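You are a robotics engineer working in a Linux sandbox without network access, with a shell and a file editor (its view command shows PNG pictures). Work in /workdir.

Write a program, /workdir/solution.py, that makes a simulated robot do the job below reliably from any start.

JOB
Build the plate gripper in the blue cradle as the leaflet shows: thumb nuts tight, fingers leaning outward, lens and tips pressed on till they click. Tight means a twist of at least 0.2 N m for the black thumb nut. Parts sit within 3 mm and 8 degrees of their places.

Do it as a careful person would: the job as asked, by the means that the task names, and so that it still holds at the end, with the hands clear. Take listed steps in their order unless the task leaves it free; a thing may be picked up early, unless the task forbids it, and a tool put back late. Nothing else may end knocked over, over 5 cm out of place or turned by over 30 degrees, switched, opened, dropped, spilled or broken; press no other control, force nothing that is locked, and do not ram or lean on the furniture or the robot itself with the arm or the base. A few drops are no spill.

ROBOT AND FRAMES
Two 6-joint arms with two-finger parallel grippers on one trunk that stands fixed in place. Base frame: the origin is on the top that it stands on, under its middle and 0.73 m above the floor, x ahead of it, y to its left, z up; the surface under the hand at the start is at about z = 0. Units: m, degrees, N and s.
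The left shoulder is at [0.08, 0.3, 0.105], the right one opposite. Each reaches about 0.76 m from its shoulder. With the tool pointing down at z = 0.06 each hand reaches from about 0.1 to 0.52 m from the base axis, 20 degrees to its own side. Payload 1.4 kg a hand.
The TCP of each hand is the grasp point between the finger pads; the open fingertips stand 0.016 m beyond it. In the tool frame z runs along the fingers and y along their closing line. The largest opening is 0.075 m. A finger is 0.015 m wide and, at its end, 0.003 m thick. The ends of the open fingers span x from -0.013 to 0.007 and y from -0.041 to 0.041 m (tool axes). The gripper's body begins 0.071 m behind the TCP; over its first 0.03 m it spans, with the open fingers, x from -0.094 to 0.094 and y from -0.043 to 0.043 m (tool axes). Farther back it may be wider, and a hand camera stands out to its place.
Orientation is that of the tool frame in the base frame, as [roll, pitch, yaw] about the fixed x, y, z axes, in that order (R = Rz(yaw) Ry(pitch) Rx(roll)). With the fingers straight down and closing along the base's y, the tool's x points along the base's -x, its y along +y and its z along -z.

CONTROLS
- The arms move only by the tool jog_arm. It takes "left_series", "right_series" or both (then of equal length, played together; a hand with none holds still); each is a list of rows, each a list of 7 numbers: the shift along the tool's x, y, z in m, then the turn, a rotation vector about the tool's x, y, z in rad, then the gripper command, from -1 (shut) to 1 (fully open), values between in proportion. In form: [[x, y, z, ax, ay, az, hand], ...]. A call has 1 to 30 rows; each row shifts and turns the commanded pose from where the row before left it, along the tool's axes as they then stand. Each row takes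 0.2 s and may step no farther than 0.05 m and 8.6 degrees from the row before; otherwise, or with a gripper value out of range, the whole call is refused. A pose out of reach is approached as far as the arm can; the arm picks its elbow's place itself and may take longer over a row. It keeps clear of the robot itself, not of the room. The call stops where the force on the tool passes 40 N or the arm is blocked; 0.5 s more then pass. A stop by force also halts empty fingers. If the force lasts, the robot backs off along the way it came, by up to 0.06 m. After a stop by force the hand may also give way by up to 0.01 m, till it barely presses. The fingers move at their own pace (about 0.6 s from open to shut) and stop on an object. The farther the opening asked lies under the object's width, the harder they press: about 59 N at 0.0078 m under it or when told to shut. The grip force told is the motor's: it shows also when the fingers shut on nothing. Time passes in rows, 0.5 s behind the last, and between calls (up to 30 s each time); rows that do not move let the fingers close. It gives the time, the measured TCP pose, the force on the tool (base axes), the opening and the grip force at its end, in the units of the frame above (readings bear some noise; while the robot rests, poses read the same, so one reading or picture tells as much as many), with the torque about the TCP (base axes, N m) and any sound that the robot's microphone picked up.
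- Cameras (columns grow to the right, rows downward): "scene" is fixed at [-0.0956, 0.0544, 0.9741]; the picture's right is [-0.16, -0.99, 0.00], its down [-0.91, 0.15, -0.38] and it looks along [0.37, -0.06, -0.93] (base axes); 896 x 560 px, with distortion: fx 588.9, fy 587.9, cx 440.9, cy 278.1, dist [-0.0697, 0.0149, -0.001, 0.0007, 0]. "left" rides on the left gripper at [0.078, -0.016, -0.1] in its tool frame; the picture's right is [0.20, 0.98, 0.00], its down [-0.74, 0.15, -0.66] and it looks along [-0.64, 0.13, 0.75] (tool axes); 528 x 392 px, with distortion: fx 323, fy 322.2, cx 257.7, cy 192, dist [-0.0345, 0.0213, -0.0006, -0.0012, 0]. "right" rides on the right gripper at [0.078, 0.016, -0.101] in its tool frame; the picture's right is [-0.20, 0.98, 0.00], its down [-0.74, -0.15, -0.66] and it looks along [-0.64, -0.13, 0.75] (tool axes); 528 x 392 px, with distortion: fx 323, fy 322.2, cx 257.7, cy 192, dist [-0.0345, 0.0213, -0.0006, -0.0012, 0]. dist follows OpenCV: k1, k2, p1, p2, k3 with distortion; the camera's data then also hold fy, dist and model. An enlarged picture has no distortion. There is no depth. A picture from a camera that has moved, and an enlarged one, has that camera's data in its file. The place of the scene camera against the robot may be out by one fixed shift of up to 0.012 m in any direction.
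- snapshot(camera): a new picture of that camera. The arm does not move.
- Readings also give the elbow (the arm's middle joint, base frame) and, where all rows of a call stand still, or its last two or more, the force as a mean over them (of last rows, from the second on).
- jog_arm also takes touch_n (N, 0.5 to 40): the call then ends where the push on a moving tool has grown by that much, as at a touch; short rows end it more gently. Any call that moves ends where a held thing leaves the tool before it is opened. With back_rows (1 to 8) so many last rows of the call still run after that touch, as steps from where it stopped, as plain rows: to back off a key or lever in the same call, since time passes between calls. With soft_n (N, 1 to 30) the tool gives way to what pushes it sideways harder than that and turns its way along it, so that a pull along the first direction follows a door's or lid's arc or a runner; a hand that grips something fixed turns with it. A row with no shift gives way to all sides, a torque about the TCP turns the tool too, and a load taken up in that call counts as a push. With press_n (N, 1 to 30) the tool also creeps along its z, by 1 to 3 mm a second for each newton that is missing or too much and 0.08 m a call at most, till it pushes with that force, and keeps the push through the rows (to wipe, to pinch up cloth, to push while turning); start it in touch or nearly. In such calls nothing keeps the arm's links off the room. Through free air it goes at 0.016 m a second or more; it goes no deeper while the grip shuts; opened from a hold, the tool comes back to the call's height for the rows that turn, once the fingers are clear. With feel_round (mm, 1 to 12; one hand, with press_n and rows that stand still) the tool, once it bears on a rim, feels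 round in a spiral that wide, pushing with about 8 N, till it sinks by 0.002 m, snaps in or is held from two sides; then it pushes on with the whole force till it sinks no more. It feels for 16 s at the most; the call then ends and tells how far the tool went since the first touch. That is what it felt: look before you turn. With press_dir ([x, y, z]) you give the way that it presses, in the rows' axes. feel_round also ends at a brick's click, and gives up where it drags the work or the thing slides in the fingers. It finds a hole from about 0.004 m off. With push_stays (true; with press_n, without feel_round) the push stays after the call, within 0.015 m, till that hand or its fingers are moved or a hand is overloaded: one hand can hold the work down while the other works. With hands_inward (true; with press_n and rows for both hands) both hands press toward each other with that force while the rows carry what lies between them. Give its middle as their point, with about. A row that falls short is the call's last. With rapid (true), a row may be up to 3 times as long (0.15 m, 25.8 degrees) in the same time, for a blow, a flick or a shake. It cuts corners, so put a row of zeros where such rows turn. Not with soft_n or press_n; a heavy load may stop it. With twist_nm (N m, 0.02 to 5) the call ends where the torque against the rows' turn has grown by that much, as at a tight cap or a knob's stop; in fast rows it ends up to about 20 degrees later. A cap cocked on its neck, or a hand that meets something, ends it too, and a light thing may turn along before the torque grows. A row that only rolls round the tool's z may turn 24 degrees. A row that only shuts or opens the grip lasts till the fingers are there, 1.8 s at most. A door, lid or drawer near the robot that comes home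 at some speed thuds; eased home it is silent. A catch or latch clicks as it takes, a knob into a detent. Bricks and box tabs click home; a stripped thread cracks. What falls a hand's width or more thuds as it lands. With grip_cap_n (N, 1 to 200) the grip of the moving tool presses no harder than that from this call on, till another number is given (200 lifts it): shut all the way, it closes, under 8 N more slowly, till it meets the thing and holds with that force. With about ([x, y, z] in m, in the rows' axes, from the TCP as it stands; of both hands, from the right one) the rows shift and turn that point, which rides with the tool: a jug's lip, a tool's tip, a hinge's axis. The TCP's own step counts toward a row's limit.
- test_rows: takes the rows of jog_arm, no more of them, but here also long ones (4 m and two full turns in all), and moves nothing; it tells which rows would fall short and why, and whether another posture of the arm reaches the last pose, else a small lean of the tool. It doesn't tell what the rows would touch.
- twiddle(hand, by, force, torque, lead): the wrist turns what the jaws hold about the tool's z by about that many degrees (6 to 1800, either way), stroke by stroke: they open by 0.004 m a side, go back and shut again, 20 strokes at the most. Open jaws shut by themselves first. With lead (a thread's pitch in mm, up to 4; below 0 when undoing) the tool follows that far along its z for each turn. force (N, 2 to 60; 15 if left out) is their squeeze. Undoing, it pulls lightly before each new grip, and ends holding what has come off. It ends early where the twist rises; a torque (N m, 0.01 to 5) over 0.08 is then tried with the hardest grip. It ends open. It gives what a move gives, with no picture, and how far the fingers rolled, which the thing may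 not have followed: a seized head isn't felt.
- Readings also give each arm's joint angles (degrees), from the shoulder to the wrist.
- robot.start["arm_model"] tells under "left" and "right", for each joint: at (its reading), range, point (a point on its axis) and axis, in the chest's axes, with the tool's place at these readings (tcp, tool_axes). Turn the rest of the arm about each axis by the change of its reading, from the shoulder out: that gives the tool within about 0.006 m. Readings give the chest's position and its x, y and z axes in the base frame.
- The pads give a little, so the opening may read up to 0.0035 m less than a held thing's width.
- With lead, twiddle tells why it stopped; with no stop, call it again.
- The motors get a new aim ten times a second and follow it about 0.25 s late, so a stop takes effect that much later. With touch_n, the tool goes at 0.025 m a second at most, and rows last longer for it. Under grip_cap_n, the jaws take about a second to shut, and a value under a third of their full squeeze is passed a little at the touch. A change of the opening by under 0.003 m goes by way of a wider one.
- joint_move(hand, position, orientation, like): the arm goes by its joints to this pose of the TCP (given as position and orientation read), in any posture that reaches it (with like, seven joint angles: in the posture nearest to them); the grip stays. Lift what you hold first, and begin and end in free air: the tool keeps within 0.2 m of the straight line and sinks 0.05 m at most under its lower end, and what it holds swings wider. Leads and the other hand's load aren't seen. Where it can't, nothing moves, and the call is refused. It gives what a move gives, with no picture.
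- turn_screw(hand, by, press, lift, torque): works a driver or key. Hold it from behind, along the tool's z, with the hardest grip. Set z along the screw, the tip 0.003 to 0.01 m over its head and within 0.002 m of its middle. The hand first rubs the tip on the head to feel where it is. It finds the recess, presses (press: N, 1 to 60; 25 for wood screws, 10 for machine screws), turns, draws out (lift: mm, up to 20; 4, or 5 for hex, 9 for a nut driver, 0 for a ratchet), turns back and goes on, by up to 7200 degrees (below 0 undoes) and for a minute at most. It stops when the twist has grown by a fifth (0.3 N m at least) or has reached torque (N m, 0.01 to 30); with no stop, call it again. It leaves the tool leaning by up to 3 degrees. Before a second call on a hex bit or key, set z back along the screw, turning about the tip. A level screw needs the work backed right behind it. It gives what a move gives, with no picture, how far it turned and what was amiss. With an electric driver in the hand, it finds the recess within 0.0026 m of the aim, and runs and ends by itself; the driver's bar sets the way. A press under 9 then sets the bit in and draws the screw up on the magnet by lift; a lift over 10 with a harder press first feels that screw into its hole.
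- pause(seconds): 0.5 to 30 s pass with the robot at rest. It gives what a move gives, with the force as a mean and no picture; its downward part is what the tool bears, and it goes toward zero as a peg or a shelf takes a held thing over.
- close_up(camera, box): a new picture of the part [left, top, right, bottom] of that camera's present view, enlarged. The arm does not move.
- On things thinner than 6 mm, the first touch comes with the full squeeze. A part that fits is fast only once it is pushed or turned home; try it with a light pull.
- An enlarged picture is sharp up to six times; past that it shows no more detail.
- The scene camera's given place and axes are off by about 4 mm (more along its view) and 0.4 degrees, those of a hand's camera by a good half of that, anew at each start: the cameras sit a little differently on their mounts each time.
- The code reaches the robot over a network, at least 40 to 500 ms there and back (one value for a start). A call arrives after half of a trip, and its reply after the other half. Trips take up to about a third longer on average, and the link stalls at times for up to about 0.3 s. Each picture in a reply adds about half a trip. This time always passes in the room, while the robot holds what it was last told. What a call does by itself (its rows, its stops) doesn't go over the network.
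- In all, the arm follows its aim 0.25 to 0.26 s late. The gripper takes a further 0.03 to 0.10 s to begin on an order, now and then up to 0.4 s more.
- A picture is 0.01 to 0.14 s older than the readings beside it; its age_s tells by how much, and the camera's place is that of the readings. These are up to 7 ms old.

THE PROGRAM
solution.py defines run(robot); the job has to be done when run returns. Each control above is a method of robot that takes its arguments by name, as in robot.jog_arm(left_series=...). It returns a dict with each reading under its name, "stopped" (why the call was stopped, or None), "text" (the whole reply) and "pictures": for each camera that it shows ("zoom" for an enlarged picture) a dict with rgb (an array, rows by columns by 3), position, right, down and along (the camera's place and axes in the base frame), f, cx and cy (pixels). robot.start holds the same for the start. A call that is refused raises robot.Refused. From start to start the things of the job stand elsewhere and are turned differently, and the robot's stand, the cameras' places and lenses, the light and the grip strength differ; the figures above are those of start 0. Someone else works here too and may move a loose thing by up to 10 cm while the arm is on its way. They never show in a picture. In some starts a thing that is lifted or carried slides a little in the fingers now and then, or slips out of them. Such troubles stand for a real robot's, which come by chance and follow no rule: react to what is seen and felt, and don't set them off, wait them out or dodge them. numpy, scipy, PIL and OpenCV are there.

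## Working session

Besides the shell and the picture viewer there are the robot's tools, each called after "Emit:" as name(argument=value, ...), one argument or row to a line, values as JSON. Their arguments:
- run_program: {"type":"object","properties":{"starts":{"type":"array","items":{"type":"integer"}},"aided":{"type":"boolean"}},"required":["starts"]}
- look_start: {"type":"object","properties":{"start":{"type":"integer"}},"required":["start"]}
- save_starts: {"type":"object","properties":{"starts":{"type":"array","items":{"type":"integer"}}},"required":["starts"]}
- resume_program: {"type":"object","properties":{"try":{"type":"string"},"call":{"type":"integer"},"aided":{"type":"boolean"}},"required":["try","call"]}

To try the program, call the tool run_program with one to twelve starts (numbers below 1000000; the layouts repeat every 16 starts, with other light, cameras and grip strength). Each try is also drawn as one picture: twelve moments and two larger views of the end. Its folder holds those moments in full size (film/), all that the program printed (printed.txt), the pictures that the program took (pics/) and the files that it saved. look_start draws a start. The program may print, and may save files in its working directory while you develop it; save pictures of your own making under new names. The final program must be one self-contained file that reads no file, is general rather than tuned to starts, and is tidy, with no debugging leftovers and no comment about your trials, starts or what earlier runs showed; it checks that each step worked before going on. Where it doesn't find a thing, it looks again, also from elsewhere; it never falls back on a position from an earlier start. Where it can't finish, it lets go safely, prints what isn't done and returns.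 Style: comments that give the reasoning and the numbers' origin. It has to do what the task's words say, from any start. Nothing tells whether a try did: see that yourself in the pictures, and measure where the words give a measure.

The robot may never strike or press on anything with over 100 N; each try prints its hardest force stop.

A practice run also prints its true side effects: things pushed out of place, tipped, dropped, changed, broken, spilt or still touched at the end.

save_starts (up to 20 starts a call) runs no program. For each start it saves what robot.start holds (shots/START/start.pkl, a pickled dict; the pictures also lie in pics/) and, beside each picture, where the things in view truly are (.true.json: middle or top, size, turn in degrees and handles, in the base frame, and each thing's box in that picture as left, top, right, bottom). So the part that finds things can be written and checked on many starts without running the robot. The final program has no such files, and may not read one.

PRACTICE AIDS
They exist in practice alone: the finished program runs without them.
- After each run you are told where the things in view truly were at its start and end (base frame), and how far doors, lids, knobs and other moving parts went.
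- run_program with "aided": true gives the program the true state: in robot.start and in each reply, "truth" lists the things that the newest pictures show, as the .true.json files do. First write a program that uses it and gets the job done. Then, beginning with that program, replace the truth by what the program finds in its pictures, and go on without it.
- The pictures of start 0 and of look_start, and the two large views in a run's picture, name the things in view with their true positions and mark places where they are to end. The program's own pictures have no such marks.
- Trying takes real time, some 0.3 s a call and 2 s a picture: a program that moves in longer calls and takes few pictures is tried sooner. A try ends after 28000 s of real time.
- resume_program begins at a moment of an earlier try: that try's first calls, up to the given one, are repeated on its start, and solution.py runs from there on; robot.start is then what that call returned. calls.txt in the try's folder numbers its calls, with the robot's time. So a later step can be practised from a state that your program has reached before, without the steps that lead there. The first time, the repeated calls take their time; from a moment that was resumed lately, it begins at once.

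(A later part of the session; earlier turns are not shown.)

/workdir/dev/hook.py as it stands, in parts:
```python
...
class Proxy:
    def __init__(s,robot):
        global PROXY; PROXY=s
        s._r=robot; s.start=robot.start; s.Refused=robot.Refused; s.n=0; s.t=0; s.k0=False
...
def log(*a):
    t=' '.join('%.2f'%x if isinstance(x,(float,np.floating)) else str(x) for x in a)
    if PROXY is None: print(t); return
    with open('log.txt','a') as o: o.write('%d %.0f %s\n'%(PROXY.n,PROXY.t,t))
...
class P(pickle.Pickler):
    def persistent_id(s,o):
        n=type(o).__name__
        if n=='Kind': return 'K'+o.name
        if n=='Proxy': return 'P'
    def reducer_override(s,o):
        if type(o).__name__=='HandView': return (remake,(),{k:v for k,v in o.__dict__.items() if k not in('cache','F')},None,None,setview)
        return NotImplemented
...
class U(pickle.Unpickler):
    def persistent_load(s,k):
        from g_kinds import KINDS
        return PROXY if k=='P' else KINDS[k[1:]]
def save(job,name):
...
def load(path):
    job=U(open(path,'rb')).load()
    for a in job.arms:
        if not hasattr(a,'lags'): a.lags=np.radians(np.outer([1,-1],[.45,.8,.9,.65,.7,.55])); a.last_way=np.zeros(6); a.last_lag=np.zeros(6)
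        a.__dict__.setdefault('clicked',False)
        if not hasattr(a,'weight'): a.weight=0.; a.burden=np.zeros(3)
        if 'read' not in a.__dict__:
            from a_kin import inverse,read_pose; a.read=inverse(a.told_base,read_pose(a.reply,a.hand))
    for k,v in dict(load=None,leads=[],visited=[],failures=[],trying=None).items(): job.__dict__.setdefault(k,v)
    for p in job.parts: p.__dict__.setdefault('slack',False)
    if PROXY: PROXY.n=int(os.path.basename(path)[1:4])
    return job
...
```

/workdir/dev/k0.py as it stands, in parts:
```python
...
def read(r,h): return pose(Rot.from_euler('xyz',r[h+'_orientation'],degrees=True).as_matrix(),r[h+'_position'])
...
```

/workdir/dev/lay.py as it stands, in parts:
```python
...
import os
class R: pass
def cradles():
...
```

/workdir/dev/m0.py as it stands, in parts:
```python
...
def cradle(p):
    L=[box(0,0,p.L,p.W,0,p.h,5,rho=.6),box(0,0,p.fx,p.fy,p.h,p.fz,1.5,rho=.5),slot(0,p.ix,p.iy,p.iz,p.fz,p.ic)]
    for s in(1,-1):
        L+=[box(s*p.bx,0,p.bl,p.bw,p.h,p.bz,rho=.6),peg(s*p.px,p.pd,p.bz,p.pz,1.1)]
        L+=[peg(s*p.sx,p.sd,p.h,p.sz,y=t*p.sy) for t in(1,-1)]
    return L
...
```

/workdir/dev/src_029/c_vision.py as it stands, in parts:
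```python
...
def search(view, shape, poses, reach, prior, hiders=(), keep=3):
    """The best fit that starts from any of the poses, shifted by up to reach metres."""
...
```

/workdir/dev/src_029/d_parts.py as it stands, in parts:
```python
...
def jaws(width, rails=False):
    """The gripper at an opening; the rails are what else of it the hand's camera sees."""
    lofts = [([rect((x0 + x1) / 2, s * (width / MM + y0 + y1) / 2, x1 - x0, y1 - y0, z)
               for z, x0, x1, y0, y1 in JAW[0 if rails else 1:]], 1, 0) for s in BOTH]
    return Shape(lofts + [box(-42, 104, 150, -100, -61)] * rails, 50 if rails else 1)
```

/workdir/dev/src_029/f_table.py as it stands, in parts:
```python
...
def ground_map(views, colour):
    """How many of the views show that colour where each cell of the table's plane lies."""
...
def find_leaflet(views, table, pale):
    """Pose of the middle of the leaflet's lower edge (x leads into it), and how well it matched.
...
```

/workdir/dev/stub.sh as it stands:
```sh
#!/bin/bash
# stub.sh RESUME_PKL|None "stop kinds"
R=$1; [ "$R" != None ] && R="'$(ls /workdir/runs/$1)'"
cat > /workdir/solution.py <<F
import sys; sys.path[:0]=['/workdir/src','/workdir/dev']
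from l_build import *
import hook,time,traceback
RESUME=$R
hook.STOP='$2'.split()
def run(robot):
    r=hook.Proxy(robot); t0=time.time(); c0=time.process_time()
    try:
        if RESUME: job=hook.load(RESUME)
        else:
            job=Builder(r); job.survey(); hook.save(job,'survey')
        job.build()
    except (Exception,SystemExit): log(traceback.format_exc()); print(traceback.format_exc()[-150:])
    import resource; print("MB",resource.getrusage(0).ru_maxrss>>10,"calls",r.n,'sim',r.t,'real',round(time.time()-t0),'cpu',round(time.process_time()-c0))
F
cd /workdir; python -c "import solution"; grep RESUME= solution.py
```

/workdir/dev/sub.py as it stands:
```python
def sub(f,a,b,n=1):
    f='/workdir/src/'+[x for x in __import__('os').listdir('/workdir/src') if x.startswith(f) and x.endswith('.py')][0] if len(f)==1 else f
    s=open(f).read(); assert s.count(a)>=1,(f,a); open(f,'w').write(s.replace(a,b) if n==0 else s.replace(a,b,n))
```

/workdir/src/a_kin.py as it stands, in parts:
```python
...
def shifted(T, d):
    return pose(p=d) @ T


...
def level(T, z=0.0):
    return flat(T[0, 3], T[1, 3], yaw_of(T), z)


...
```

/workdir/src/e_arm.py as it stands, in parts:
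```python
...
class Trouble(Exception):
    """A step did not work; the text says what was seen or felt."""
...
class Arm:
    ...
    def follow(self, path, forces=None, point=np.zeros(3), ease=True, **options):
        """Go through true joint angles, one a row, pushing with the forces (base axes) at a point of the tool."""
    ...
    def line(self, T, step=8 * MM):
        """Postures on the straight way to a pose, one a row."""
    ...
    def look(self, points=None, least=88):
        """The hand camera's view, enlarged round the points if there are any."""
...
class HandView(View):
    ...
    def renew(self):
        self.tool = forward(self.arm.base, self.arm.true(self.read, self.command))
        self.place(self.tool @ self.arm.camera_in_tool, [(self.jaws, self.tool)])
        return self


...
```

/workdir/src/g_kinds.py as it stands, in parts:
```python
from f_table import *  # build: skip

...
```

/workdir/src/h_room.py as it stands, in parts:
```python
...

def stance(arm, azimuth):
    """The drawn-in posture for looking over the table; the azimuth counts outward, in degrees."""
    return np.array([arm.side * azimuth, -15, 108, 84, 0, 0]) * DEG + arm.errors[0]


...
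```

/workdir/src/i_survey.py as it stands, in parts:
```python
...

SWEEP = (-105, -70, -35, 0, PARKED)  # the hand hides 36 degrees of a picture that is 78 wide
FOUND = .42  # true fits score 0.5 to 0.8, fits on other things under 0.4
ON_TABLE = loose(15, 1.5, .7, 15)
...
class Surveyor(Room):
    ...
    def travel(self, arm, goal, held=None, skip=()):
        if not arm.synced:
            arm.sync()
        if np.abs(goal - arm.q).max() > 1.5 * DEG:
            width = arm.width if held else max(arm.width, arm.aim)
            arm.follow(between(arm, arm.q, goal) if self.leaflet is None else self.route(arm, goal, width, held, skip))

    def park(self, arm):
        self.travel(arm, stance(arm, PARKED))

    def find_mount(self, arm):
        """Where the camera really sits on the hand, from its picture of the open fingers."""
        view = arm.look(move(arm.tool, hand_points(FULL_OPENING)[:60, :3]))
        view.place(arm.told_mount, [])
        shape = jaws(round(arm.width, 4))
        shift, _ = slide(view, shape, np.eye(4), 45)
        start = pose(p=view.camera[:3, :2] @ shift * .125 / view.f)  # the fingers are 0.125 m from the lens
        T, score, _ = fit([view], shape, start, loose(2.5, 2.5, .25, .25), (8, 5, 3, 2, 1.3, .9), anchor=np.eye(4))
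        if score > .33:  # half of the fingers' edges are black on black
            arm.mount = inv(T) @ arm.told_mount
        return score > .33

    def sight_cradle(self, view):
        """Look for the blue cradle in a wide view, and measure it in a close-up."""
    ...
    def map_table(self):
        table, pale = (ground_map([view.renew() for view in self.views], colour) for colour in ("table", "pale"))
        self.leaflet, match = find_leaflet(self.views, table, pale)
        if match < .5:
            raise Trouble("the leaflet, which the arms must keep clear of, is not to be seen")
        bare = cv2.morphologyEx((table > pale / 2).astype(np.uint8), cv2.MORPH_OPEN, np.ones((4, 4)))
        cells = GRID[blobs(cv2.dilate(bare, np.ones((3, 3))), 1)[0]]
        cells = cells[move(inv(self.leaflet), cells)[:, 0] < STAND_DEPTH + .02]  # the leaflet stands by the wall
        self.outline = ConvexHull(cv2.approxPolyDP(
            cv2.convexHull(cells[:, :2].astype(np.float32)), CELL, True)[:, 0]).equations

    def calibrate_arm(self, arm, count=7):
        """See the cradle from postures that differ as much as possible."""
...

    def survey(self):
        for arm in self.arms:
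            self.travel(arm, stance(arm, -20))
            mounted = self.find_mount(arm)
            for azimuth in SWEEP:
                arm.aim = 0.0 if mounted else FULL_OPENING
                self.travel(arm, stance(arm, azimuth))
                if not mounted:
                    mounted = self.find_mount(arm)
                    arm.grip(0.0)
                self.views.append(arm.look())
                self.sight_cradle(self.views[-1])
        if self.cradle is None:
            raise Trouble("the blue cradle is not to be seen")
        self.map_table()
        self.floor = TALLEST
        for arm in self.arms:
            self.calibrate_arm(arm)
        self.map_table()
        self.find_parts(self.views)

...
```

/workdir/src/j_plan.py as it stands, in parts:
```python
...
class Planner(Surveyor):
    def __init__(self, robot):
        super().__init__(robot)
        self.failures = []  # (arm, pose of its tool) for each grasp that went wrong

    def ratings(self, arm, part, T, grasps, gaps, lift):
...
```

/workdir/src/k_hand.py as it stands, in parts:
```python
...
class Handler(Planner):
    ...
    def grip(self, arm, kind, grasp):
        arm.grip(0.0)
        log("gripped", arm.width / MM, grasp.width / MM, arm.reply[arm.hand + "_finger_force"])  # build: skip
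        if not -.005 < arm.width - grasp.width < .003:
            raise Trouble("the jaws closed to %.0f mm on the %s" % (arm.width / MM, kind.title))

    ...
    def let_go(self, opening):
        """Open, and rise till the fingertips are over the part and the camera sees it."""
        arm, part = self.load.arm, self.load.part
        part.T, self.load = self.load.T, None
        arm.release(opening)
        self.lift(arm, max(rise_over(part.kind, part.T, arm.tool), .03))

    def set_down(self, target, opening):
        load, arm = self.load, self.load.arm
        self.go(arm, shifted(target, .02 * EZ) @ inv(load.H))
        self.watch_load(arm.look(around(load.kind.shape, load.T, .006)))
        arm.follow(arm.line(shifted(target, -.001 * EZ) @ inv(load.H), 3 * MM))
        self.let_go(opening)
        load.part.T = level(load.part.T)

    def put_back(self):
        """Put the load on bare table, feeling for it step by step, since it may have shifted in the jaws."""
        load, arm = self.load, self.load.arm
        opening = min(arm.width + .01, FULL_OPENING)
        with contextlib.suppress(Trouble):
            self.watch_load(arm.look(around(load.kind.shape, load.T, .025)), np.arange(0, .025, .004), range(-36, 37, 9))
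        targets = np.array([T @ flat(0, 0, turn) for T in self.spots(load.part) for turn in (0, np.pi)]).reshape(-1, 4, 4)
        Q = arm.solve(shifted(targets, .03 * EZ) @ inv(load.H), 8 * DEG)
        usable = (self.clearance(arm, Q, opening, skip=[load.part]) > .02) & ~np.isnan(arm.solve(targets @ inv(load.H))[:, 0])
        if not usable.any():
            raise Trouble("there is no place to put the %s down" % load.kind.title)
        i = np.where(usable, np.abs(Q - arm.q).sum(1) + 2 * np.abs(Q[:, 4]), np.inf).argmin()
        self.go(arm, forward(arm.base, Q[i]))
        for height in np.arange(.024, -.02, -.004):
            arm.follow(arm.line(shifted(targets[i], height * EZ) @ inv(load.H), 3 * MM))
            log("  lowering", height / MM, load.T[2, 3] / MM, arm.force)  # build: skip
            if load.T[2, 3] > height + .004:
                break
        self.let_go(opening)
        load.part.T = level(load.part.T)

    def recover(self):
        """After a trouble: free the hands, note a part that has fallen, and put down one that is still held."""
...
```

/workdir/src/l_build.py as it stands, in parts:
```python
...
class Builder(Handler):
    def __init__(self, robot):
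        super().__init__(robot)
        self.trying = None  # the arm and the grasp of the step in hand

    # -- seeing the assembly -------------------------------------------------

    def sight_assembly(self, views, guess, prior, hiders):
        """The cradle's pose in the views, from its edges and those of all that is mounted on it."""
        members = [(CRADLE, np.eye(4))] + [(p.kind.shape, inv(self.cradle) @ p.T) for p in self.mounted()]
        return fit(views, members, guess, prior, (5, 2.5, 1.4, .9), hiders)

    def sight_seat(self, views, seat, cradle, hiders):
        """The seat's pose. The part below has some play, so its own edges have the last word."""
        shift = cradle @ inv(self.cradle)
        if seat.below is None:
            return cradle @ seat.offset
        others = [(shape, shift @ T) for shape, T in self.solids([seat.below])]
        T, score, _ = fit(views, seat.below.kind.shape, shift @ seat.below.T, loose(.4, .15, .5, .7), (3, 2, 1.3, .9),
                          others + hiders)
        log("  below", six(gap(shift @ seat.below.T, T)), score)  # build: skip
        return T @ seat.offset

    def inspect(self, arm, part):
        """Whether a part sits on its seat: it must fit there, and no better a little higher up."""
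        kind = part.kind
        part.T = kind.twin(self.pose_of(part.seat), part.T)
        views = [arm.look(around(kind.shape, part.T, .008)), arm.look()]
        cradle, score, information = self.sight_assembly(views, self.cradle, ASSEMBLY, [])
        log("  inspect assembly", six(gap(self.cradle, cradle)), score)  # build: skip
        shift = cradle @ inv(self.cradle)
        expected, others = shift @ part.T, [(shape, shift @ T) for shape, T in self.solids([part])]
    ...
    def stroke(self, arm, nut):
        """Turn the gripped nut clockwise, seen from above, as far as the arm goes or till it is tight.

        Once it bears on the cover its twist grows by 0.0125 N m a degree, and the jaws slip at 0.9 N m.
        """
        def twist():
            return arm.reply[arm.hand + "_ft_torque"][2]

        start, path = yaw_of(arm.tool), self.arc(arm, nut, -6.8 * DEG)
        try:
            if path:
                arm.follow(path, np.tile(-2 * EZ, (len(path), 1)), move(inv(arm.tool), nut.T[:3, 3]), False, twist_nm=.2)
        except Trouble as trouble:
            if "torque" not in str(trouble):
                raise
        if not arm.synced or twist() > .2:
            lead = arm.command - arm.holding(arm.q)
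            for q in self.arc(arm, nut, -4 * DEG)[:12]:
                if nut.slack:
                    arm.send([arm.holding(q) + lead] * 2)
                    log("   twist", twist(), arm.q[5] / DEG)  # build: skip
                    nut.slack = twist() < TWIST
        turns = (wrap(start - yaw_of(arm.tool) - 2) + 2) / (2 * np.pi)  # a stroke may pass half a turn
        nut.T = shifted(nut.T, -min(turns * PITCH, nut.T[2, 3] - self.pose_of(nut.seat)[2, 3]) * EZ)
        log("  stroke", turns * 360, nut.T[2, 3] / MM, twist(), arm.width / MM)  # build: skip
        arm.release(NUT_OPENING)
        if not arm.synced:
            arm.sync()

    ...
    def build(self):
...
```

```bash
cd /workdir/dev; cat > e2.py <<'E'
from sub import sub
sub('h','''def stance(arm, azimuth):
    """The drawn-in posture for looking over the table; the azimuth counts outward, in degrees."""
    return np.array([arm.side * azimuth, -15, 108, 84, 0, 0]) * DEG + arm.errors[0]''',
'''def stance(arm, azimuth, wrist=84):
    """The drawn-in posture for looking over the table; the azimuth counts outward. Both are in degrees."""
    return np.array([arm.side * azimuth, -15, 108, wrist, 0, 0]) * DEG + arm.errors[0]''')
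sub('i','''SWEEP = (-105, -70, -35, 0, PARKED)  # the hand hides 36 degrees of a picture that is 78 wide
''','''# Azimuths and the wrist's bend. The hand hides 36 degrees of a picture that is 78 wide; a second sweep,
# if the first is not enough, looks in between and farther out.
SWEEPS = (((-105, -70, -35, 0, PARKED), 84), ((-88, -52, -18, 18, PARKED), 70))
''')
sub('i','''            arm.mount = inv(T) @ arm.told_mount
        return score > .33
''','''            arm.mount = inv(T) @ arm.told_mount
            arm.grip(0.0)  # shut jaws hide less
''')
sub('i','''        table, pale = (ground_map([view.renew() for view in self.views], colour) for colour in ("table", "pale"))
        self.leaflet, match = find_leaflet(self.views, table, pale)
        if match < .5:
            raise Trouble("the leaflet, which the arms must keep clear of, is not to be seen")
''','''        """Find the leaflet's stand and the table's edges, which the arms must keep clear of."""
        table, pale = (ground_map([view.renew() for view in self.views], colour) for colour in ("table", "pale"))
        leaflet, match = find_leaflet(self.views, table, pale)
        if match < .5:
            return False
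        self.leaflet = leaflet
''')
sub('i','''CELL, True)[:, 0]).equations
''','''CELL, True)[:, 0]).equations
        return True
''')
sub('i','''    def survey(self):
        for arm in self.arms:
            self.travel(arm, stance(arm, -20))
            mounted = self.find_mount(arm)
            for azimuth in SWEEP:
                arm.aim = 0.0 if mounted else FULL_OPENING
                self.travel(arm, stance(arm, azimuth))
                if not mounted:
                    mounted = self.find_mount(arm)
                    arm.grip(0.0)
                self.views.append(arm.look())
                self.sight_cradle(self.views[-1])
        if self.cradle is None:
            raise Trouble("the blue cradle is not to be seen")
        self.map_table()
''','''    def sweep(self, arm, azimuths, wrist):
        """Look over the table. The fingers are first seen against it, at as many places as that takes."""
        for azimuth in (-20, -70, 10, -45):
            if arm.mount is arm.told_mount:
                arm.aim = FULL_OPENING
                self.travel(arm, stance(arm, azimuth))
                self.find_mount(arm)
        arm.aim = 0.0  # shut jaws hide less
        for azimuth in azimuths:
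            self.travel(arm, stance(arm, azimuth, wrist))
            self.views.append(arm.look())
            self.sight_cradle(self.views[-1])

    def survey(self):
        for azimuths, wrist in SWEEPS:
            for arm in self.arms:
                self.sweep(arm, azimuths, wrist)
            if self.cradle is not None and self.map_table():
                break
        else:
            raise Trouble("the %s is not to be seen" % ("blue cradle" if self.cradle is None else "leaflet's stand"))
''')
sub('i','''            arm.mount = inv(T) @ arm.told_mount
            arm.grip(0.0)  # shut jaws hide less
''','''            arm.mount = inv(T) @ arm.told_mount
''')
sub('l','''            except Trouble as trouble:
                print("Setback:", trouble)''','''            except (Trouble, self.refused) as trouble:
                print("Setback:", trouble)''')
sub('l','''        super().__init__(robot)
        self.trying = None''','''        super().__init__(robot)
        self.refused = robot.Refused
        self.trying = None''')
sub('l','''            self.trying = None
        for arm in self.arms:
            self.park(arm)
''','''            self.trying = None

    def withdraw(self):
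        """Leave the hands empty and clear of the work, whatever state the job is in."""
        for _ in range(3 if self.undone() and self.leaflet is not None else 0):
            with contextlib.suppress(Trouble, self.refused):
                self.recover()
                break
        if self.load:
            with contextlib.suppress(Trouble, self.refused):
                self.lower(level(self.load.T))
        for arm in self.arms:
            with contextlib.suppress(Trouble, self.refused):
                self.park(arm)


def run(robot):
    job = Builder(robot)
    try:
        job.survey()
        job.build()
    except (Trouble, robot.Refused) as trouble:
        print("Giving up:", trouble)
    finally:
        job.withdraw()
    undone = ", ".join(kind.title for kind in job.undone())
    print("Not done: " + undone if undone else "The gripper is built.")
''')
sub('k','''        load, arm = self.load, self.load.arm
        opening = min(arm.width + .01, FULL_OPENING)
        with contextlib''','''        load, arm = self.load, self.load.arm
        opening = min(arm.width + .01, FULL_OPENING)
        with contextlib''')
sub('k','''"""Put the load on bare table, feeling for it step by step, since it may have shifted in the jaws."""''','''"""Put the load on bare table. It may have shifted in the jaws."""''')
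sub('k','''        for height in np.arange(.024, -.02, -.004):
            arm.follow(arm.line(shifted(targets[i], height * EZ) @ inv(load.H), 3 * MM))
            log("  lowering", height / MM, load.T[2, 3] / MM, arm.force)  # build: skip
            if load.T[2, 3] > height + .004:
                break
        self.let_go(opening)
        load.part.T = level(load.part.T)
''','''        self.lower(targets[i])

    def lower(self, target):
        """Lower the load toward a pose on the table, step by step till it stays behind, and let it go."""
        load, arm = self.load, self.load.arm
        for height in np.arange(load.T[2, 3] - .006, -.02, -.004):
            arm.follow(arm.line(shifted(target, height * EZ) @ inv(load.H), 3 * MM))
            log("  lowering", height / MM, load.T[2, 3] / MM, arm.force)  # build: skip
            if load.T[2, 3] > height + .004:
                break
        self.let_go(min(arm.width + .01, FULL_OPENING))
        load.part.T = level(load.part.T)
''')
sub('/workdir/dev/stub.sh','''        job.build()
''','''        job.build(); job.withdraw(); print('undone',[k.name for k in job.undone()])
''')
sub('/workdir/dev/hook.py','''    for p in job.parts: p.__dict__''','''    if PROXY: job.refused=PROXY.Refused
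    for p in job.parts: p.__dict__''')
sub('/workdir/dev/hook.py','''        if n=='Proxy': return 'P'
''','''        if n=='Proxy': return 'P'
        if PROXY and o is PROXY.Refused: return 'R'
''')
sub('/workdir/dev/hook.py','''return PROXY if k=='P' else''','''return PROXY if k=='P' else (PROXY.Refused if PROXY else KeyError) if k=='R' else''')
E
python e2.py; sed -i 's/^class R: pass/class R: Refused=KeyError/' lay.py
cat > build.py <<'E'
import glob,re,subprocess
HEAD=open('/workdir/src/head.txt').read()
parts=[]
for f in sorted(glob.glob('/workdir/src/[a-z]_*.py')):
    parts.append(''.join(l for l in open(f) if '# build: skip' not in l).strip('\n'))
s=HEAD+'\n'+'\n\n\n'.join(parts)+'\n'
s=re.sub(r'\n{4,}','\n\n\n',s)
open('/workdir/final.py','w').write(s)
print(len(s.splitlines()),'lines; longest',max(map(len,s.splitlines())))
assert not re.search(r'\b(hook|log\(|show\(|six\()',s.replace('np.log(','')),re.findall(r'.*\b(?:hook|log\(|show\(|six\().*',s.replace('np.log(',''))
subprocess.run('cd /workdir; python -c "import final"; python -m pyflakes final.py 2>&1 | head',shell=True)
E
cat > ../src/head.txt <<'E'
"""Builds the plate gripper in the blue cradle, in the leaflet's order.

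The arms' readings are millimetres and degrees off, and the parts fit within a millimetre. So all
that must be exact is measured in the hand cameras, by laying models of the things over close-ups:

1. Survey: find the cradle, the leaflet's stand, the table's edges and the parts, and calibrate
   both arms against the cradle.
2. For each part: choose a hand and a grasp that suit both ends, find the part anew, grip it, measure
   it in the jaws, align it over its seat by sight, press it in, let go and inspect it. Nuts are then
   turned till their twist is read; lens and tips are pressed till they click.
3. After a setback (a part moved, slid or fell, or a move stopped) the hands are freed, what is
   missing is looked for, and the step is planned again.

Lengths are in metres and angles in radians, unless a comment or a factor (MM, DEG) says otherwise.
"""
E
python build.py; cd ..; dev/stub.sh None none
```

```text
python3.13: No module named pyflakes
2214 lines; longest 132
RESUME=None
```

Emit:
run_program(
  starts=[4,11,12,13,14,15,16,17,19,21],
)

```text
start 4: the program ran to its end; ended at 1826 s after 794 calls; force stops 0; side effects: none; picture: runs/032_start4/film.png
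truly, at the start (base frame, m): drive motor middle [0.213, 0.162, 0.025], turned -176.0 degrees; gripper housing middle [0.184, 0.077, 0.02], turned -167.0 degrees; crank disc middle [0.141, 0.289, 0.008], turned -113.0 degrees; gripper cover middle [0.264, -0.307, 0.014], turned 147.0 degrees; jaw slider middle [0.358, -0.061, 0.017], turned 152.0 degrees; gripper finger middle [0.274, -0.125, 0.032], turned 43.0 degrees; jaw slider middle [0.333, 0.099, 0.017], turned -115.0 degrees; gripper finger middle [0.104, -0.159, 0.032], turned 176.0 degrees; black thumb nut middle [0.282, 0.183, 0.008], turned 17.0 degrees; finger tip middle [0.414, -0.347, 0.009], turned 68.0 degrees; black thumb nut middle [-0.004, 0.167, 0.008], turned -159.0 degrees; finger tip middle [0.023, -0.121, 0.009], turned -161.0 degrees; leaflet middle [0.525, -0.06, 0.133], turned -92.0 degrees; solvent bottle middle [0.345, -0.69, 0.036], turned -90.0 degrees; level probe middle [0.305, -0.69, 0.03], turned -90.0 degrees; teach pin middle [0.265, -0.69, 0.03], turned -90.0 degrees
truly, at the end (base frame, m): drive motor middle [0.195, -0.07, 0.033], turned 90.0 degrees; gripper housing middle [0.195, -0.07, 0.062], turned -90.0 degrees; gripper cover middle [0.195, -0.069, 0.08], turned -90.0 degrees; jaw slider middle [0.195, -0.047, 0.076], turned 90.0 degrees; gripper finger middle [0.195, -0.035, 0.112], turned 90.0 degrees; jaw slider middle [0.194, -0.093, 0.076], turned -90.0 degrees; gripper finger middle [0.194, -0.106, 0.112], turned -91.0 degrees; lamp lens middle [0.195, -0.069, 0.095], turned -166.0 degrees; black thumb nut middle [0.195, 0.008, 0.081], turned -61.0 degrees; finger tip middle [0.194, -0.116, 0.142], turned 130.0 degrees; black thumb nut middle [0.195, -0.148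, 0.081], turned -173.0 degrees; finger tip middle [0.195, -0.024, 0.142], turned -113.0 degrees; standard vial middle [0.185, -0.69, 0.033], turned -90.0 degrees; standard vial middle [0.225, -0.69, 0.033], turned -90.0 degrees; teach pin middle [0.265, -0.69, 0.03], turned -90.0 degrees; level probe middle [0.305, -0.69, 0.03], turned -90.0 degrees
Setback: the arm fell short
Setback: stopped in row 10 (left hand): the held thing left the tool; the commanded pose is now the measured one
Setback: the arm fell short
Setback: the arm fell short
undone []
MB 304 calls 793 sim 1826.4 real 2601 cpu 313

start 11: the program ran to its end; ended at 1646 s after 633 calls; force stops 0; side effects: none; picture: runs/032_start11/film.png
truly, at the start (base frame, m): drive motor middle [0.197, 0.339, 0.025], turned -92.0 degrees; gripper housing middle [0.128, 0.116, 0.02], turned -108.0 degrees; crank disc middle [0.332, 0.35, 0.008], turned 25.0 degrees; gripper cover middle [0.38, -0.125, 0.014], turned -2.0 degrees; jaw slider middle [0.403, 0.081, 0.017], turned -33.0 degrees; gripper finger middle [0.464, 0.146, 0.032], turned 84.0 degrees; jaw slider middle [0.297, 0.246, 0.017], turned 112.0 degrees; gripper finger middle [0.525, -0.159, 0.032], turned -122.0 degrees; lamp lens middle [0.08, -0.118, 0.009], turned 95.0 degrees; black thumb nut middle [0.412, 0.312, 0.008], turned -127.0 degrees; finger tip middle [0.186, -0.077, 0.009], turned 85.0 degrees; black thumb nut middle [0.404, 0.468, 0.008], turned -128.0 degrees; finger tip middle [0.39, 0.231, 0.009], turned 38.0 degrees; solvent bottle middle [0.445, -0.54, 0.036], turned -90.0 degrees; leaflet middle [0.629, 0.096, 0.133], turned -89.0 degrees
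truly, at the end (base frame, m): drive motor middle [0.295, 0.08, 0.033], turned 90.0 degrees; gripper housing middle [0.295, 0.08, 0.062], turned -90.0 degrees; crank disc middle [0.295, 0.08, 0.058], turned 89.0 degrees; gripper cover middle [0.294, 0.08, 0.08], turned 90.0 degrees; jaw slider middle [0.295, 0.103, 0.076], turned 90.0 degrees; gripper finger middle [0.294, 0.044, 0.112], turned -90.0 degrees; jaw slider middle [0.294, 0.057, 0.076], turned -90.0 degrees; gripper finger middle [0.294, 0.116, 0.112], turned 90.0 degrees; lamp lens middle [0.294, 0.08, 0.095], turned 156.0 degrees; black thumb nut middle [0.295, 0.158, 0.081], turned 159.0 degrees; finger tip middle [0.294, 0.034, 0.142], turned 111.0 degrees; black thumb nut middle [0.295, 0.002, 0.081], turned 125.0 degrees; finger tip middle [0.294, 0.126, 0.142], turned 21.0 degrees; standard vial middle [0.325, -0.54, 0.033], turned -90.0 degrees; teach pin middle [0.365, -0.54, 0.03], turned -90.0 degrees; tool module middle [0.26, -0.621, 0.021], turned -84.0 degrees
undone []
MB 295 calls 633 sim 1646.0 real 2301 cpu 178

start 12: the program ran to its end; ended at 1494 s after 659 calls; force stops 0; side effects: none; picture: runs/032_start12/film.png
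truly, at the start (base frame, m): drive motor middle [0.427, 0.364, 0.025], turned -61.0 degrees; gripper housing middle [0.386, -0.124, 0.02], turned -82.0 degrees; crank disc middle [0.346, 0.283, 0.008], turned 72.0 degrees; gripper cover middle [0.268, -0.269, 0.014], turned -100.0 degrees; jaw slider middle [0.517, 0.253, 0.017], turned 56.0 degrees; gripper finger middle [0.443, -0.326, 0.032], turned 98.0 degrees; jaw slider middle [0.469, -0.181, 0.017], turned -70.0 degrees; gripper finger middle [0.479, -0.253, 0.032], turned -126.0 degrees; lamp lens middle [0.227, -0.076, 0.009], turned 117.0 degrees; black thumb nut middle [0.309, 0.14, 0.008], turned -144.0 degrees; black thumb nut middle [0.247, 0.138, 0.008], turned -35.0 degrees; finger tip middle [0.366, -0.27, 0.009], turned 120.0 degrees; leaflet middle [0.629, -0.027, 0.133], turned -89.0 degrees
truly, at the end (base frame, m): drive motor middle [0.295, -0.02, 0.033], turned -90.0 degrees; gripper housing middle [0.295, -0.02, 0.062], turned -90.0 degrees; crank disc middle [0.295, -0.02, 0.058], turned 90.0 degrees; gripper cover middle [0.294, -0.02, 0.08], turned -90.0 degrees; jaw slider middle [0.294, -0.043, 0.076], turned -90.0 degrees; jaw slider middle [0.294, 0.003, 0.076], turned 90.0 degrees; gripper finger middle [0.294, 0.016, 0.112], turned 90.0 degrees; lamp lens middle [0.294, -0.02, 0.095], turned 129.0 degrees; black thumb nut middle [0.295, 0.058, 0.081], turned 170.0 degrees; finger tip middle [0.294, 0.026, 0.142], turned -178.0 degrees; level probe middle [0.405, -0.64, 0.03], turned -90.0 degrees; tool module middle [0.26, -0.721, 0.021], turned -84.0 degrees; solvent bottle middle [0.445, -0.64, 0.036], turned -90.0 degrees; heat module middle [0.455, -0.724, 0.021], turned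 -94.0 degrees
undone []
MB 285 calls 659 sim 1494.0 real 2191 cpu 200

start 13: the program ran to its end; ended at 1441 s after 651 calls; force stops 0; side effects: none; picture: runs/032_start13/film.png
truly, at the start (base frame, m): drive motor middle [0.266, -0.294, 0.025], turned -176.0 degrees; gripper housing middle [0.249, 0.035, 0.02], turned 30.0 degrees; crank disc middle [0.467, -0.069, 0.008], turned 170.0 degrees; gripper cover middle [0.462, -0.474, 0.014], turned -104.0 degrees; jaw slider middle [0.369, -0.051, 0.017], turned -154.0 degrees; gripper finger middle [0.52, -0.138, 0.032], turned -171.0 degrees; jaw slider middle [0.545, -0.232, 0.017], turned -60.0 degrees; gripper finger middle [0.653, -0.339, 0.032], turned 171.0 degrees; lamp lens middle [0.621, -0.28, 0.009], turned 140.0 degrees; black thumb nut middle [0.277, 0.211, 0.008], turned 164.0 degrees; finger tip middle [0.556, -0.087, 0.009], turned 146.0 degrees; black thumb nut middle [0.312, -0.017, 0.008], turned -64.0 degrees; finger tip middle [0.751, -0.141, 0.009], turned -131.0 degrees; leaflet middle [0.604, 0.08, 0.133], turned -45.0 degrees
truly, at the end (base frame, m): drive motor middle [0.364, -0.159, 0.033], turned 136.0 degrees; gripper housing middle [0.364, -0.159, 0.062], turned -45.0 degrees; gripper cover middle [0.364, -0.159, 0.08], turned -45.0 degrees; jaw slider middle [0.38, -0.175, 0.076], turned -45.0 degrees; gripper finger middle [0.338, -0.133, 0.112], turned 135.0 degrees; jaw slider middle [0.348, -0.142, 0.076], turned 135.0 degrees; gripper finger middle [0.389, -0.185, 0.112], turned -45.0 degrees; lamp lens middle [0.364, -0.159, 0.095], turned 170.0 degrees; black thumb nut middle [0.309, -0.104, 0.081], turned 108.0 degrees; finger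 tip middle [0.396, -0.192, 0.142], turned 132.0 degrees; black thumb nut middle [0.419, -0.214, 0.081], turned -127.0 degrees; finger tip middle [0.751, -0.141, 0.009], turned -131.0 degrees; leaflet middle [0.604, 0.08, 0.133], turned -45.0 degrees
Setback: neither hand can bring the finger tip to its place
Setback: neither hand can bring the finger tip to its place
Setback: neither hand can bring the finger tip to its place
Setback: neither hand can bring the finger tip to its place
Setback: neither hand can bring the finger tip to its place
Setback: neither hand can bring the finger tip to its place
Setback: neither hand can bring the finger tip to its place
Setback: neither hand can bring the finger tip to its place
Setback: neither hand can bring the finger tip to its place
Setback: neither hand can bring the finger tip to its place
Setback: neither hand can bring the finger tip to its place
Setback: neither hand can bring the finger tip to its place
/workdir/src/l_build.py", line 326, in build
    raise Trouble("too many goes at the %s" % kind.title)
e_arm.Trouble: too many goes at the finger tip

MB 279 calls 651 sim 1441.4 real 2132 cpu 187

start 14: the program ran to its end; ended at 1717 s after 734 calls; force stops 0; side effects: none; picture: runs/032_start14/film.png
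truly, at the start (base frame, m): drive motor middle [0.448, -0.17, 0.025], turned -48.0 degrees; gripper housing middle [0.33, -0.02, 0.02], turned 178.0 degrees; crank disc middle [0.253, 0.092, 0.008], turned -93.0 degrees; gripper cover middle [0.216, -0.569, 0.014], turned 172.0 degrees; jaw slider middle [0.479, -0.324, 0.017], turned -90.0 degrees; gripper finger middle [0.187, -0.247, 0.032], turned 124.0 degrees; jaw slider middle [0.527, 0.049, 0.017], turned -91.0 degrees; gripper finger middle [0.214, -0.322, 0.032], turned 22.0 degrees; lamp lens middle [0.371, -0.325, 0.009], turned 14.0 degrees; black thumb nut middle [0.401, -0.109, 0.008], turned -44.0 degrees; finger tip middle [0.423, -0.416, 0.009], turned -47.0 degrees; black thumb nut middle [0.432, 0.087, 0.008], turned -2.0 degrees; finger tip middle [0.422, -0.468, 0.009], turned 68.0 degrees; leaflet middle [0.634, -0.22, 0.133], turned -90.0 degrees
truly, at the end (base frame, m): drive motor middle [0.295, -0.22, 0.033], turned 90.0 degrees; gripper housing middle [0.295, -0.22, 0.062], turned -90.0 degrees; gripper cover middle [0.294, -0.221, 0.08], turned -90.0 degrees; jaw slider middle [0.294, -0.197, 0.076], turned 90.0 degrees; gripper finger middle [0.294, -0.184, 0.112], turned 90.0 degrees; jaw slider middle [0.294, -0.243, 0.076], turned -91.0 degrees; gripper finger middle [0.294, -0.256, 0.112], turned -91.0 degrees; lamp lens middle [0.294, -0.221, 0.095], turned -19.0 degrees; black thumb nut middle [0.295, -0.142, 0.081], turned -63.0 degrees; finger tip middle [0.294, -0.266, 0.142], turned -16.0 degrees; black thumb nut middle [0.295, -0.298, 0.081], turned -86.0 degrees; finger tip middle [0.294, -0.174, 0.142], turned 125.0 degrees
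Setback: the lamp lens does not lie in the jaws as it should
Setback: the arm fell short
Setback: the arm fell short
Setback: the arm fell short
undone []
MB 291 calls 734 sim 1717.0 real 2514 cpu 270

start 15: the program ran to its end; ended at 1500 s after 636 calls; force stops 0; side effects: none; picture: runs/032_start15/film.png
truly, at the start (base frame, m): drive motor middle [0.363, 0.374, 0.025], turned -142.0 degrees; gripper housing middle [0.437, 0.121, 0.02], turned 104.0 degrees; crank disc middle [0.333, 0.245, 0.008], turned 58.0 degrees; gripper cover middle [0.468, -0.349, 0.014], turned 6.0 degrees; jaw slider middle [0.318, 0.143, 0.017], turned -18.0 degrees; gripper finger middle [0.224, -0.228, 0.032], turned -42.0 degrees; jaw slider middle [0.359, -0.175, 0.017], turned 99.0 degrees; gripper finger middle [0.383, -0.09, 0.032], turned -148.0 degrees; lamp lens middle [0.284, -0.285, 0.009], turned -64.0 degrees; black thumb nut middle [0.2, 0.112, 0.008], turned 119.0 degrees; finger tip middle [0.41, -0.02, 0.009], turned -14.0 degrees; black thumb nut middle [0.189, 0.01, 0.008], turned 1.0 degrees; finger tip middle [0.47, -0.021, 0.009], turned -104.0 degrees; leaflet middle [0.607, -0.013, 0.133], turned -87.0 degrees; level probe middle [0.405, -0.64, 0.03], turned -90.0 degrees; teach pin middle [0.365, -0.64, 0.03], turned -90.0 degrees
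truly, at the end (base frame, m): drive motor middle [0.295, -0.02, 0.033], turned 90.0 degrees; gripper housing middle [0.295, -0.02, 0.062], turned 90.0 degrees; gripper cover middle [0.294, -0.02, 0.08], turned 90.0 degrees; gripper finger middle [0.294, -0.056, 0.112], turned -91.0 degrees; jaw slider middle [0.294, -0.043, 0.076], turned -91.0 degrees; gripper finger middle [0.294, 0.016, 0.112], turned 90.0 degrees; lamp lens middle [0.294, -0.02, 0.095], turned -21.0 degrees; black thumb nut middle [0.295, 0.058, 0.081], turned 97.0 degrees; finger tip middle [0.294, -0.066, 0.142], turned -16.0 degrees; black thumb nut middle [0.295, -0.098, 0.081], turned -164.0 degrees; finger tip middle [0.294, 0.026, 0.142], turned -103.0 degrees; tool module middle [0.26, -0.721, 0.021], turned -84.0 degrees; solvent bottle middle [0.445, -0.64, 0.036], turned -90.0 degrees; heat module middle [0.455, -0.724, 0.021], turned -94.0 degrees
undone []
MB 296 calls 636 sim 1499.8 real 2213 cpu 188

start 16: the program ran to its end; ended at 1689 s after 686 calls; force stops 0; side effects: none; picture: runs/032_start16/film.png
truly, at the start (base frame, m): gripper housing middle [0.323, 0.263, 0.02], turned -22.0 degrees; crank disc middle [0.406, 0.086, 0.008], turned 112.0 degrees; gripper cover middle [0.38, -0.088, 0.014], turned -82.0 degrees; jaw slider middle [0.472, -0.058, 0.017], turned -112.0 degrees; gripper finger middle [0.384, -0.281, 0.032], turned 104.0 degrees; jaw slider middle [0.386, -0.221, 0.017], turned -98.0 degrees; gripper finger middle [0.219, -0.21, 0.032], turned 161.0 degrees; lamp lens middle [0.18, -0.316, 0.009], turned 111.0 degrees; black thumb nut middle [0.322, 0.062, 0.008], turned -141.0 degrees; finger tip middle [0.359,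 -0.383, 0.009], turned -60.0 degrees; black thumb nut middle [0.441, -0.275, 0.008], turned 70.0 degrees; finger tip middle [0.505, -0.144, 0.009], turned -67.0 degrees; leaflet middle [0.634, -0.12, 0.133], turned -90.0 degrees
truly, at the end (base frame, m): gripper housing middle [0.295, -0.12, 0.062], turned -90.0 degrees; gripper cover middle [0.295, -0.12, 0.08], turned -90.0 degrees; jaw slider middle [0.295, -0.142, 0.076], turned -90.0 degrees; gripper finger middle [0.294, -0.155, 0.112], turned -90.0 degrees; jaw slider middle [0.295, -0.096, 0.076], turned 90.0 degrees; gripper finger middle [0.295, -0.083, 0.112], turned 90.0 degrees; lamp lens middle [0.295, -0.12, 0.095], turned -173.0 degrees; black thumb nut middle [0.295, -0.042, 0.081], turned -179.0 degrees; finger tip middle [0.294, -0.165, 0.142], turned -11.0 degrees; black thumb nut middle [0.295, -0.198, 0.081], turned 32.0 degrees; finger tip middle [0.295, -0.073, 0.142], turned -95.0 degrees; standard vial middle [0.285, -0.74, 0.033], turned -90.0 degrees; tool module middle [0.26, -0.821, 0.021], turned -84.0 degrees
undone []
MB 285 calls 686 sim 1689.0 real 2306 cpu 160

start 17: the program ran to its end; ended at 1473 s after 629 calls; force stops 0; side effects: none; picture: runs/032_start17/film.png
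truly, at the start (base frame, m): drive motor middle [0.164, 0.142, 0.025], turned 8.0 degrees; gripper housing middle [0.4, 0.023, 0.02], turned 88.0 degrees; crank disc middle [0.497, 0.185, 0.008], turned 143.0 degrees; gripper cover middle [0.388, -0.178, 0.014], turned 19.0 degrees; jaw slider middle [0.477, -0.346, 0.017], turned -33.0 degrees; gripper finger middle [0.321, -0.412, 0.032], turned 99.0 degrees; gripper finger middle [0.168, -0.127, 0.032], turned -137.0 degrees; lamp lens middle [0.252, -0.213, 0.009], turned -130.0 degrees; black thumb nut middle [0.131, 0.198, 0.008], turned 5.0 degrees; finger tip middle [0.54, -0.33, 0.009], turned -148.0 degrees; black thumb nut middle [0.374, 0.355, 0.008], turned -105.0 degrees; finger tip middle [0.169, -0.229, 0.009], turned -159.0 degrees; level probe middle [0.405, -0.64, 0.03], turned -90.0 degrees; leaflet middle [0.634, -0.02, 0.133], turned -90.0 degrees; teach pin middle [0.365, -0.64, 0.03], turned -90.0 degrees; solvent bottle middle [0.445, -0.64, 0.036], turned -90.0 degrees
truly, at the end (base frame, m): drive motor middle [0.295, -0.02, 0.033], turned -90.0 degrees; gripper housing middle [0.295, -0.02, 0.062], turned 90.0 degrees; crank disc middle [0.295, -0.02, 0.058], turned 91.0 degrees; gripper cover middle [0.295, -0.02, 0.08], turned 90.0 degrees; jaw slider middle [0.295, -0.043, 0.076], turned -89.0 degrees; gripper finger middle [0.295, -0.056, 0.112], turned -89.0 degrees; jaw slider middle [0.295, 0.003, 0.076], turned 89.0 degrees; gripper finger middle [0.295, 0.016, 0.112], turned 89.0 degrees; lamp lens middle [0.295, -0.02, 0.095], turned -100.0 degrees; black thumb nut middle [0.295, 0.058, 0.081], turned -57.0 degrees; finger tip middle [0.295, -0.066, 0.142], turned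 -109.0 degrees; black thumb nut middle [0.295, -0.098, 0.081], turned 144.0 degrees; finger tip middle [0.295, 0.026, 0.142], turned 117.0 degrees; standard vial middle [0.325, -0.64, 0.033], turned -90.0 degrees; teach pin middle [0.365, -0.64, 0.03], turned -90.0 degrees; level probe middle [0.405, -0.64, 0.03], turned -90.0 degrees
undone []
MB 292 calls 629 sim 1472.9 real 2164 cpu 175

start 19: the program ran to its end; ended at 1612 s after 679 calls; force stops 0; side effects: none; picture: runs/032_start19/film.png
truly, at the start (base frame, m): drive motor middle [0.307, -0.054, 0.025], turned -4.0 degrees; gripper housing middle [0.439, -0.445, 0.02], turned -137.0 degrees; crank disc middle [0.266, -0.098, 0.008], turned 131.0 degrees; gripper cover middle [0.573, -0.534, 0.014], turned -119.0 degrees; jaw slider middle [0.651, -0.273, 0.017], turned -137.0 degrees; gripper finger middle [0.412, -0.283, 0.032], turned 162.0 degrees; jaw slider middle [0.288, -0.233, 0.017], turned 127.0 degrees; gripper finger middle [0.709, -0.367, 0.032], turned -59.0 degrees; black thumb nut middle [0.125, -0.193, 0.008], turned 79.0 degrees; finger tip middle [0.545, -0.163, 0.009], turned 93.0 degrees; black thumb nut middle [0.513, -0.119, 0.008], turned 74.0 degrees; finger tip middle [0.573, -0.237, 0.009], turned 95.0 degrees; leaflet middle [0.674, -0.041, 0.133], turned -47.0 degrees
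truly, at the end (base frame, m): drive motor middle [0.435, -0.229, 0.033], turned -45.0 degrees; gripper housing middle [0.435, -0.23, 0.062], turned 135.0 degrees; gripper cover middle [0.435, -0.229, 0.08], turned -45.0 degrees; jaw slider middle [0.418, -0.213, 0.076], turned 135.0 degrees; gripper finger middle [0.409, -0.204, 0.112], turned 135.0 degrees; jaw slider middle [0.45, -0.246, 0.076], turned -45.0 degrees; gripper finger middle [0.459, -0.255, 0.112], turned -44.0 degrees; lamp lens middle [0.435, -0.229, 0.095], turned 54.0 degrees; black thumb nut middle [0.38, -0.174, 0.081], turned 46.0 degrees; finger tip middle [0.402, -0.197, 0.142], turned 93.0 degrees; black thumb nut middle [0.49, -0.285, 0.081], turned 33.0 degrees; finger tip middle [0.467, -0.262, 0.142], turned 112.0 degrees
undone []
MB 262 calls 679 sim 1611.5 real 2253 cpu 169

start 21: the program ran to its end; ended at 1552 s after 694 calls; force stops 0; side effects: none; picture: runs/032_start21/film.png
truly, at the start (base frame, m): drive motor middle [0.356, 0.209, 0.025], turned -125.0 degrees; gripper housing middle [0.413, 0.002, 0.02], turned -121.0 degrees; crank disc middle [0.566, 0.124, 0.008], turned 26.0 degrees; gripper cover middle [0.407, -0.496, 0.014], turned -170.0 degrees; jaw slider middle [0.185, -0.052, 0.017], turned -134.0 degrees; gripper finger middle [0.154, -0.136, 0.032], turned 147.0 degrees; jaw slider middle [0.422, -0.381, 0.017], turned -118.0 degrees; gripper finger middle [0.194, -0.292, 0.032], turned 105.0 degrees; lamp lens middle [0.202, -0.236, 0.009], turned 37.0 degrees; black thumb nut middle [0.273, 0.125, 0.008], turned -105.0 degrees; finger tip middle [0.329, -0.309, 0.009], turned 170.0 degrees; black thumb nut middle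 [0.403, -0.175, 0.008], turned 109.0 degrees; finger tip middle [0.385, -0.289, 0.009], turned 8.0 degrees; leaflet middle [0.634, -0.17, 0.133], turned -90.0 degrees
truly, at the end (base frame, m): drive motor middle [0.295, -0.17, 0.033], turned 90.0 degrees; gripper housing middle [0.295, -0.17, 0.062], turned -90.0 degrees; crank disc middle [0.295, -0.169, 0.058], turned 90.0 degrees; gripper cover middle [0.294, -0.169, 0.08], turned -90.0 degrees; jaw slider middle [0.295, -0.146, 0.076], turned 89.0 degrees; gripper finger middle [0.295, -0.133, 0.112], turned 89.0 degrees; jaw slider middle [0.294, -0.192, 0.076], turned -90.0 degrees; gripper finger middle [0.294, -0.205, 0.112], turned -90.0 degrees; lamp lens middle [0.294, -0.169, 0.095], turned -8.0 degrees; black thumb nut middle [0.295, -0.248, 0.081], turned 148.0 degrees; finger tip middle [0.294, -0.215, 0.142], turned 173.0 degrees; black thumb nut middle [0.295, -0.092, 0.081], turned 105.0 degrees; finger tip middle [0.295, -0.123, 0.142], turned 47.0 degrees; standard vial middle [0.285, -0.79, 0.033], turned -90.0 degrees; standard vial middle [0.325, -0.79, 0.033], turned -90.0 degrees
Setback: the jaws came down on something beside the crank disc
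undone []
MB 276 calls 694 sim 1552.0 real 2293 cpu 219
```

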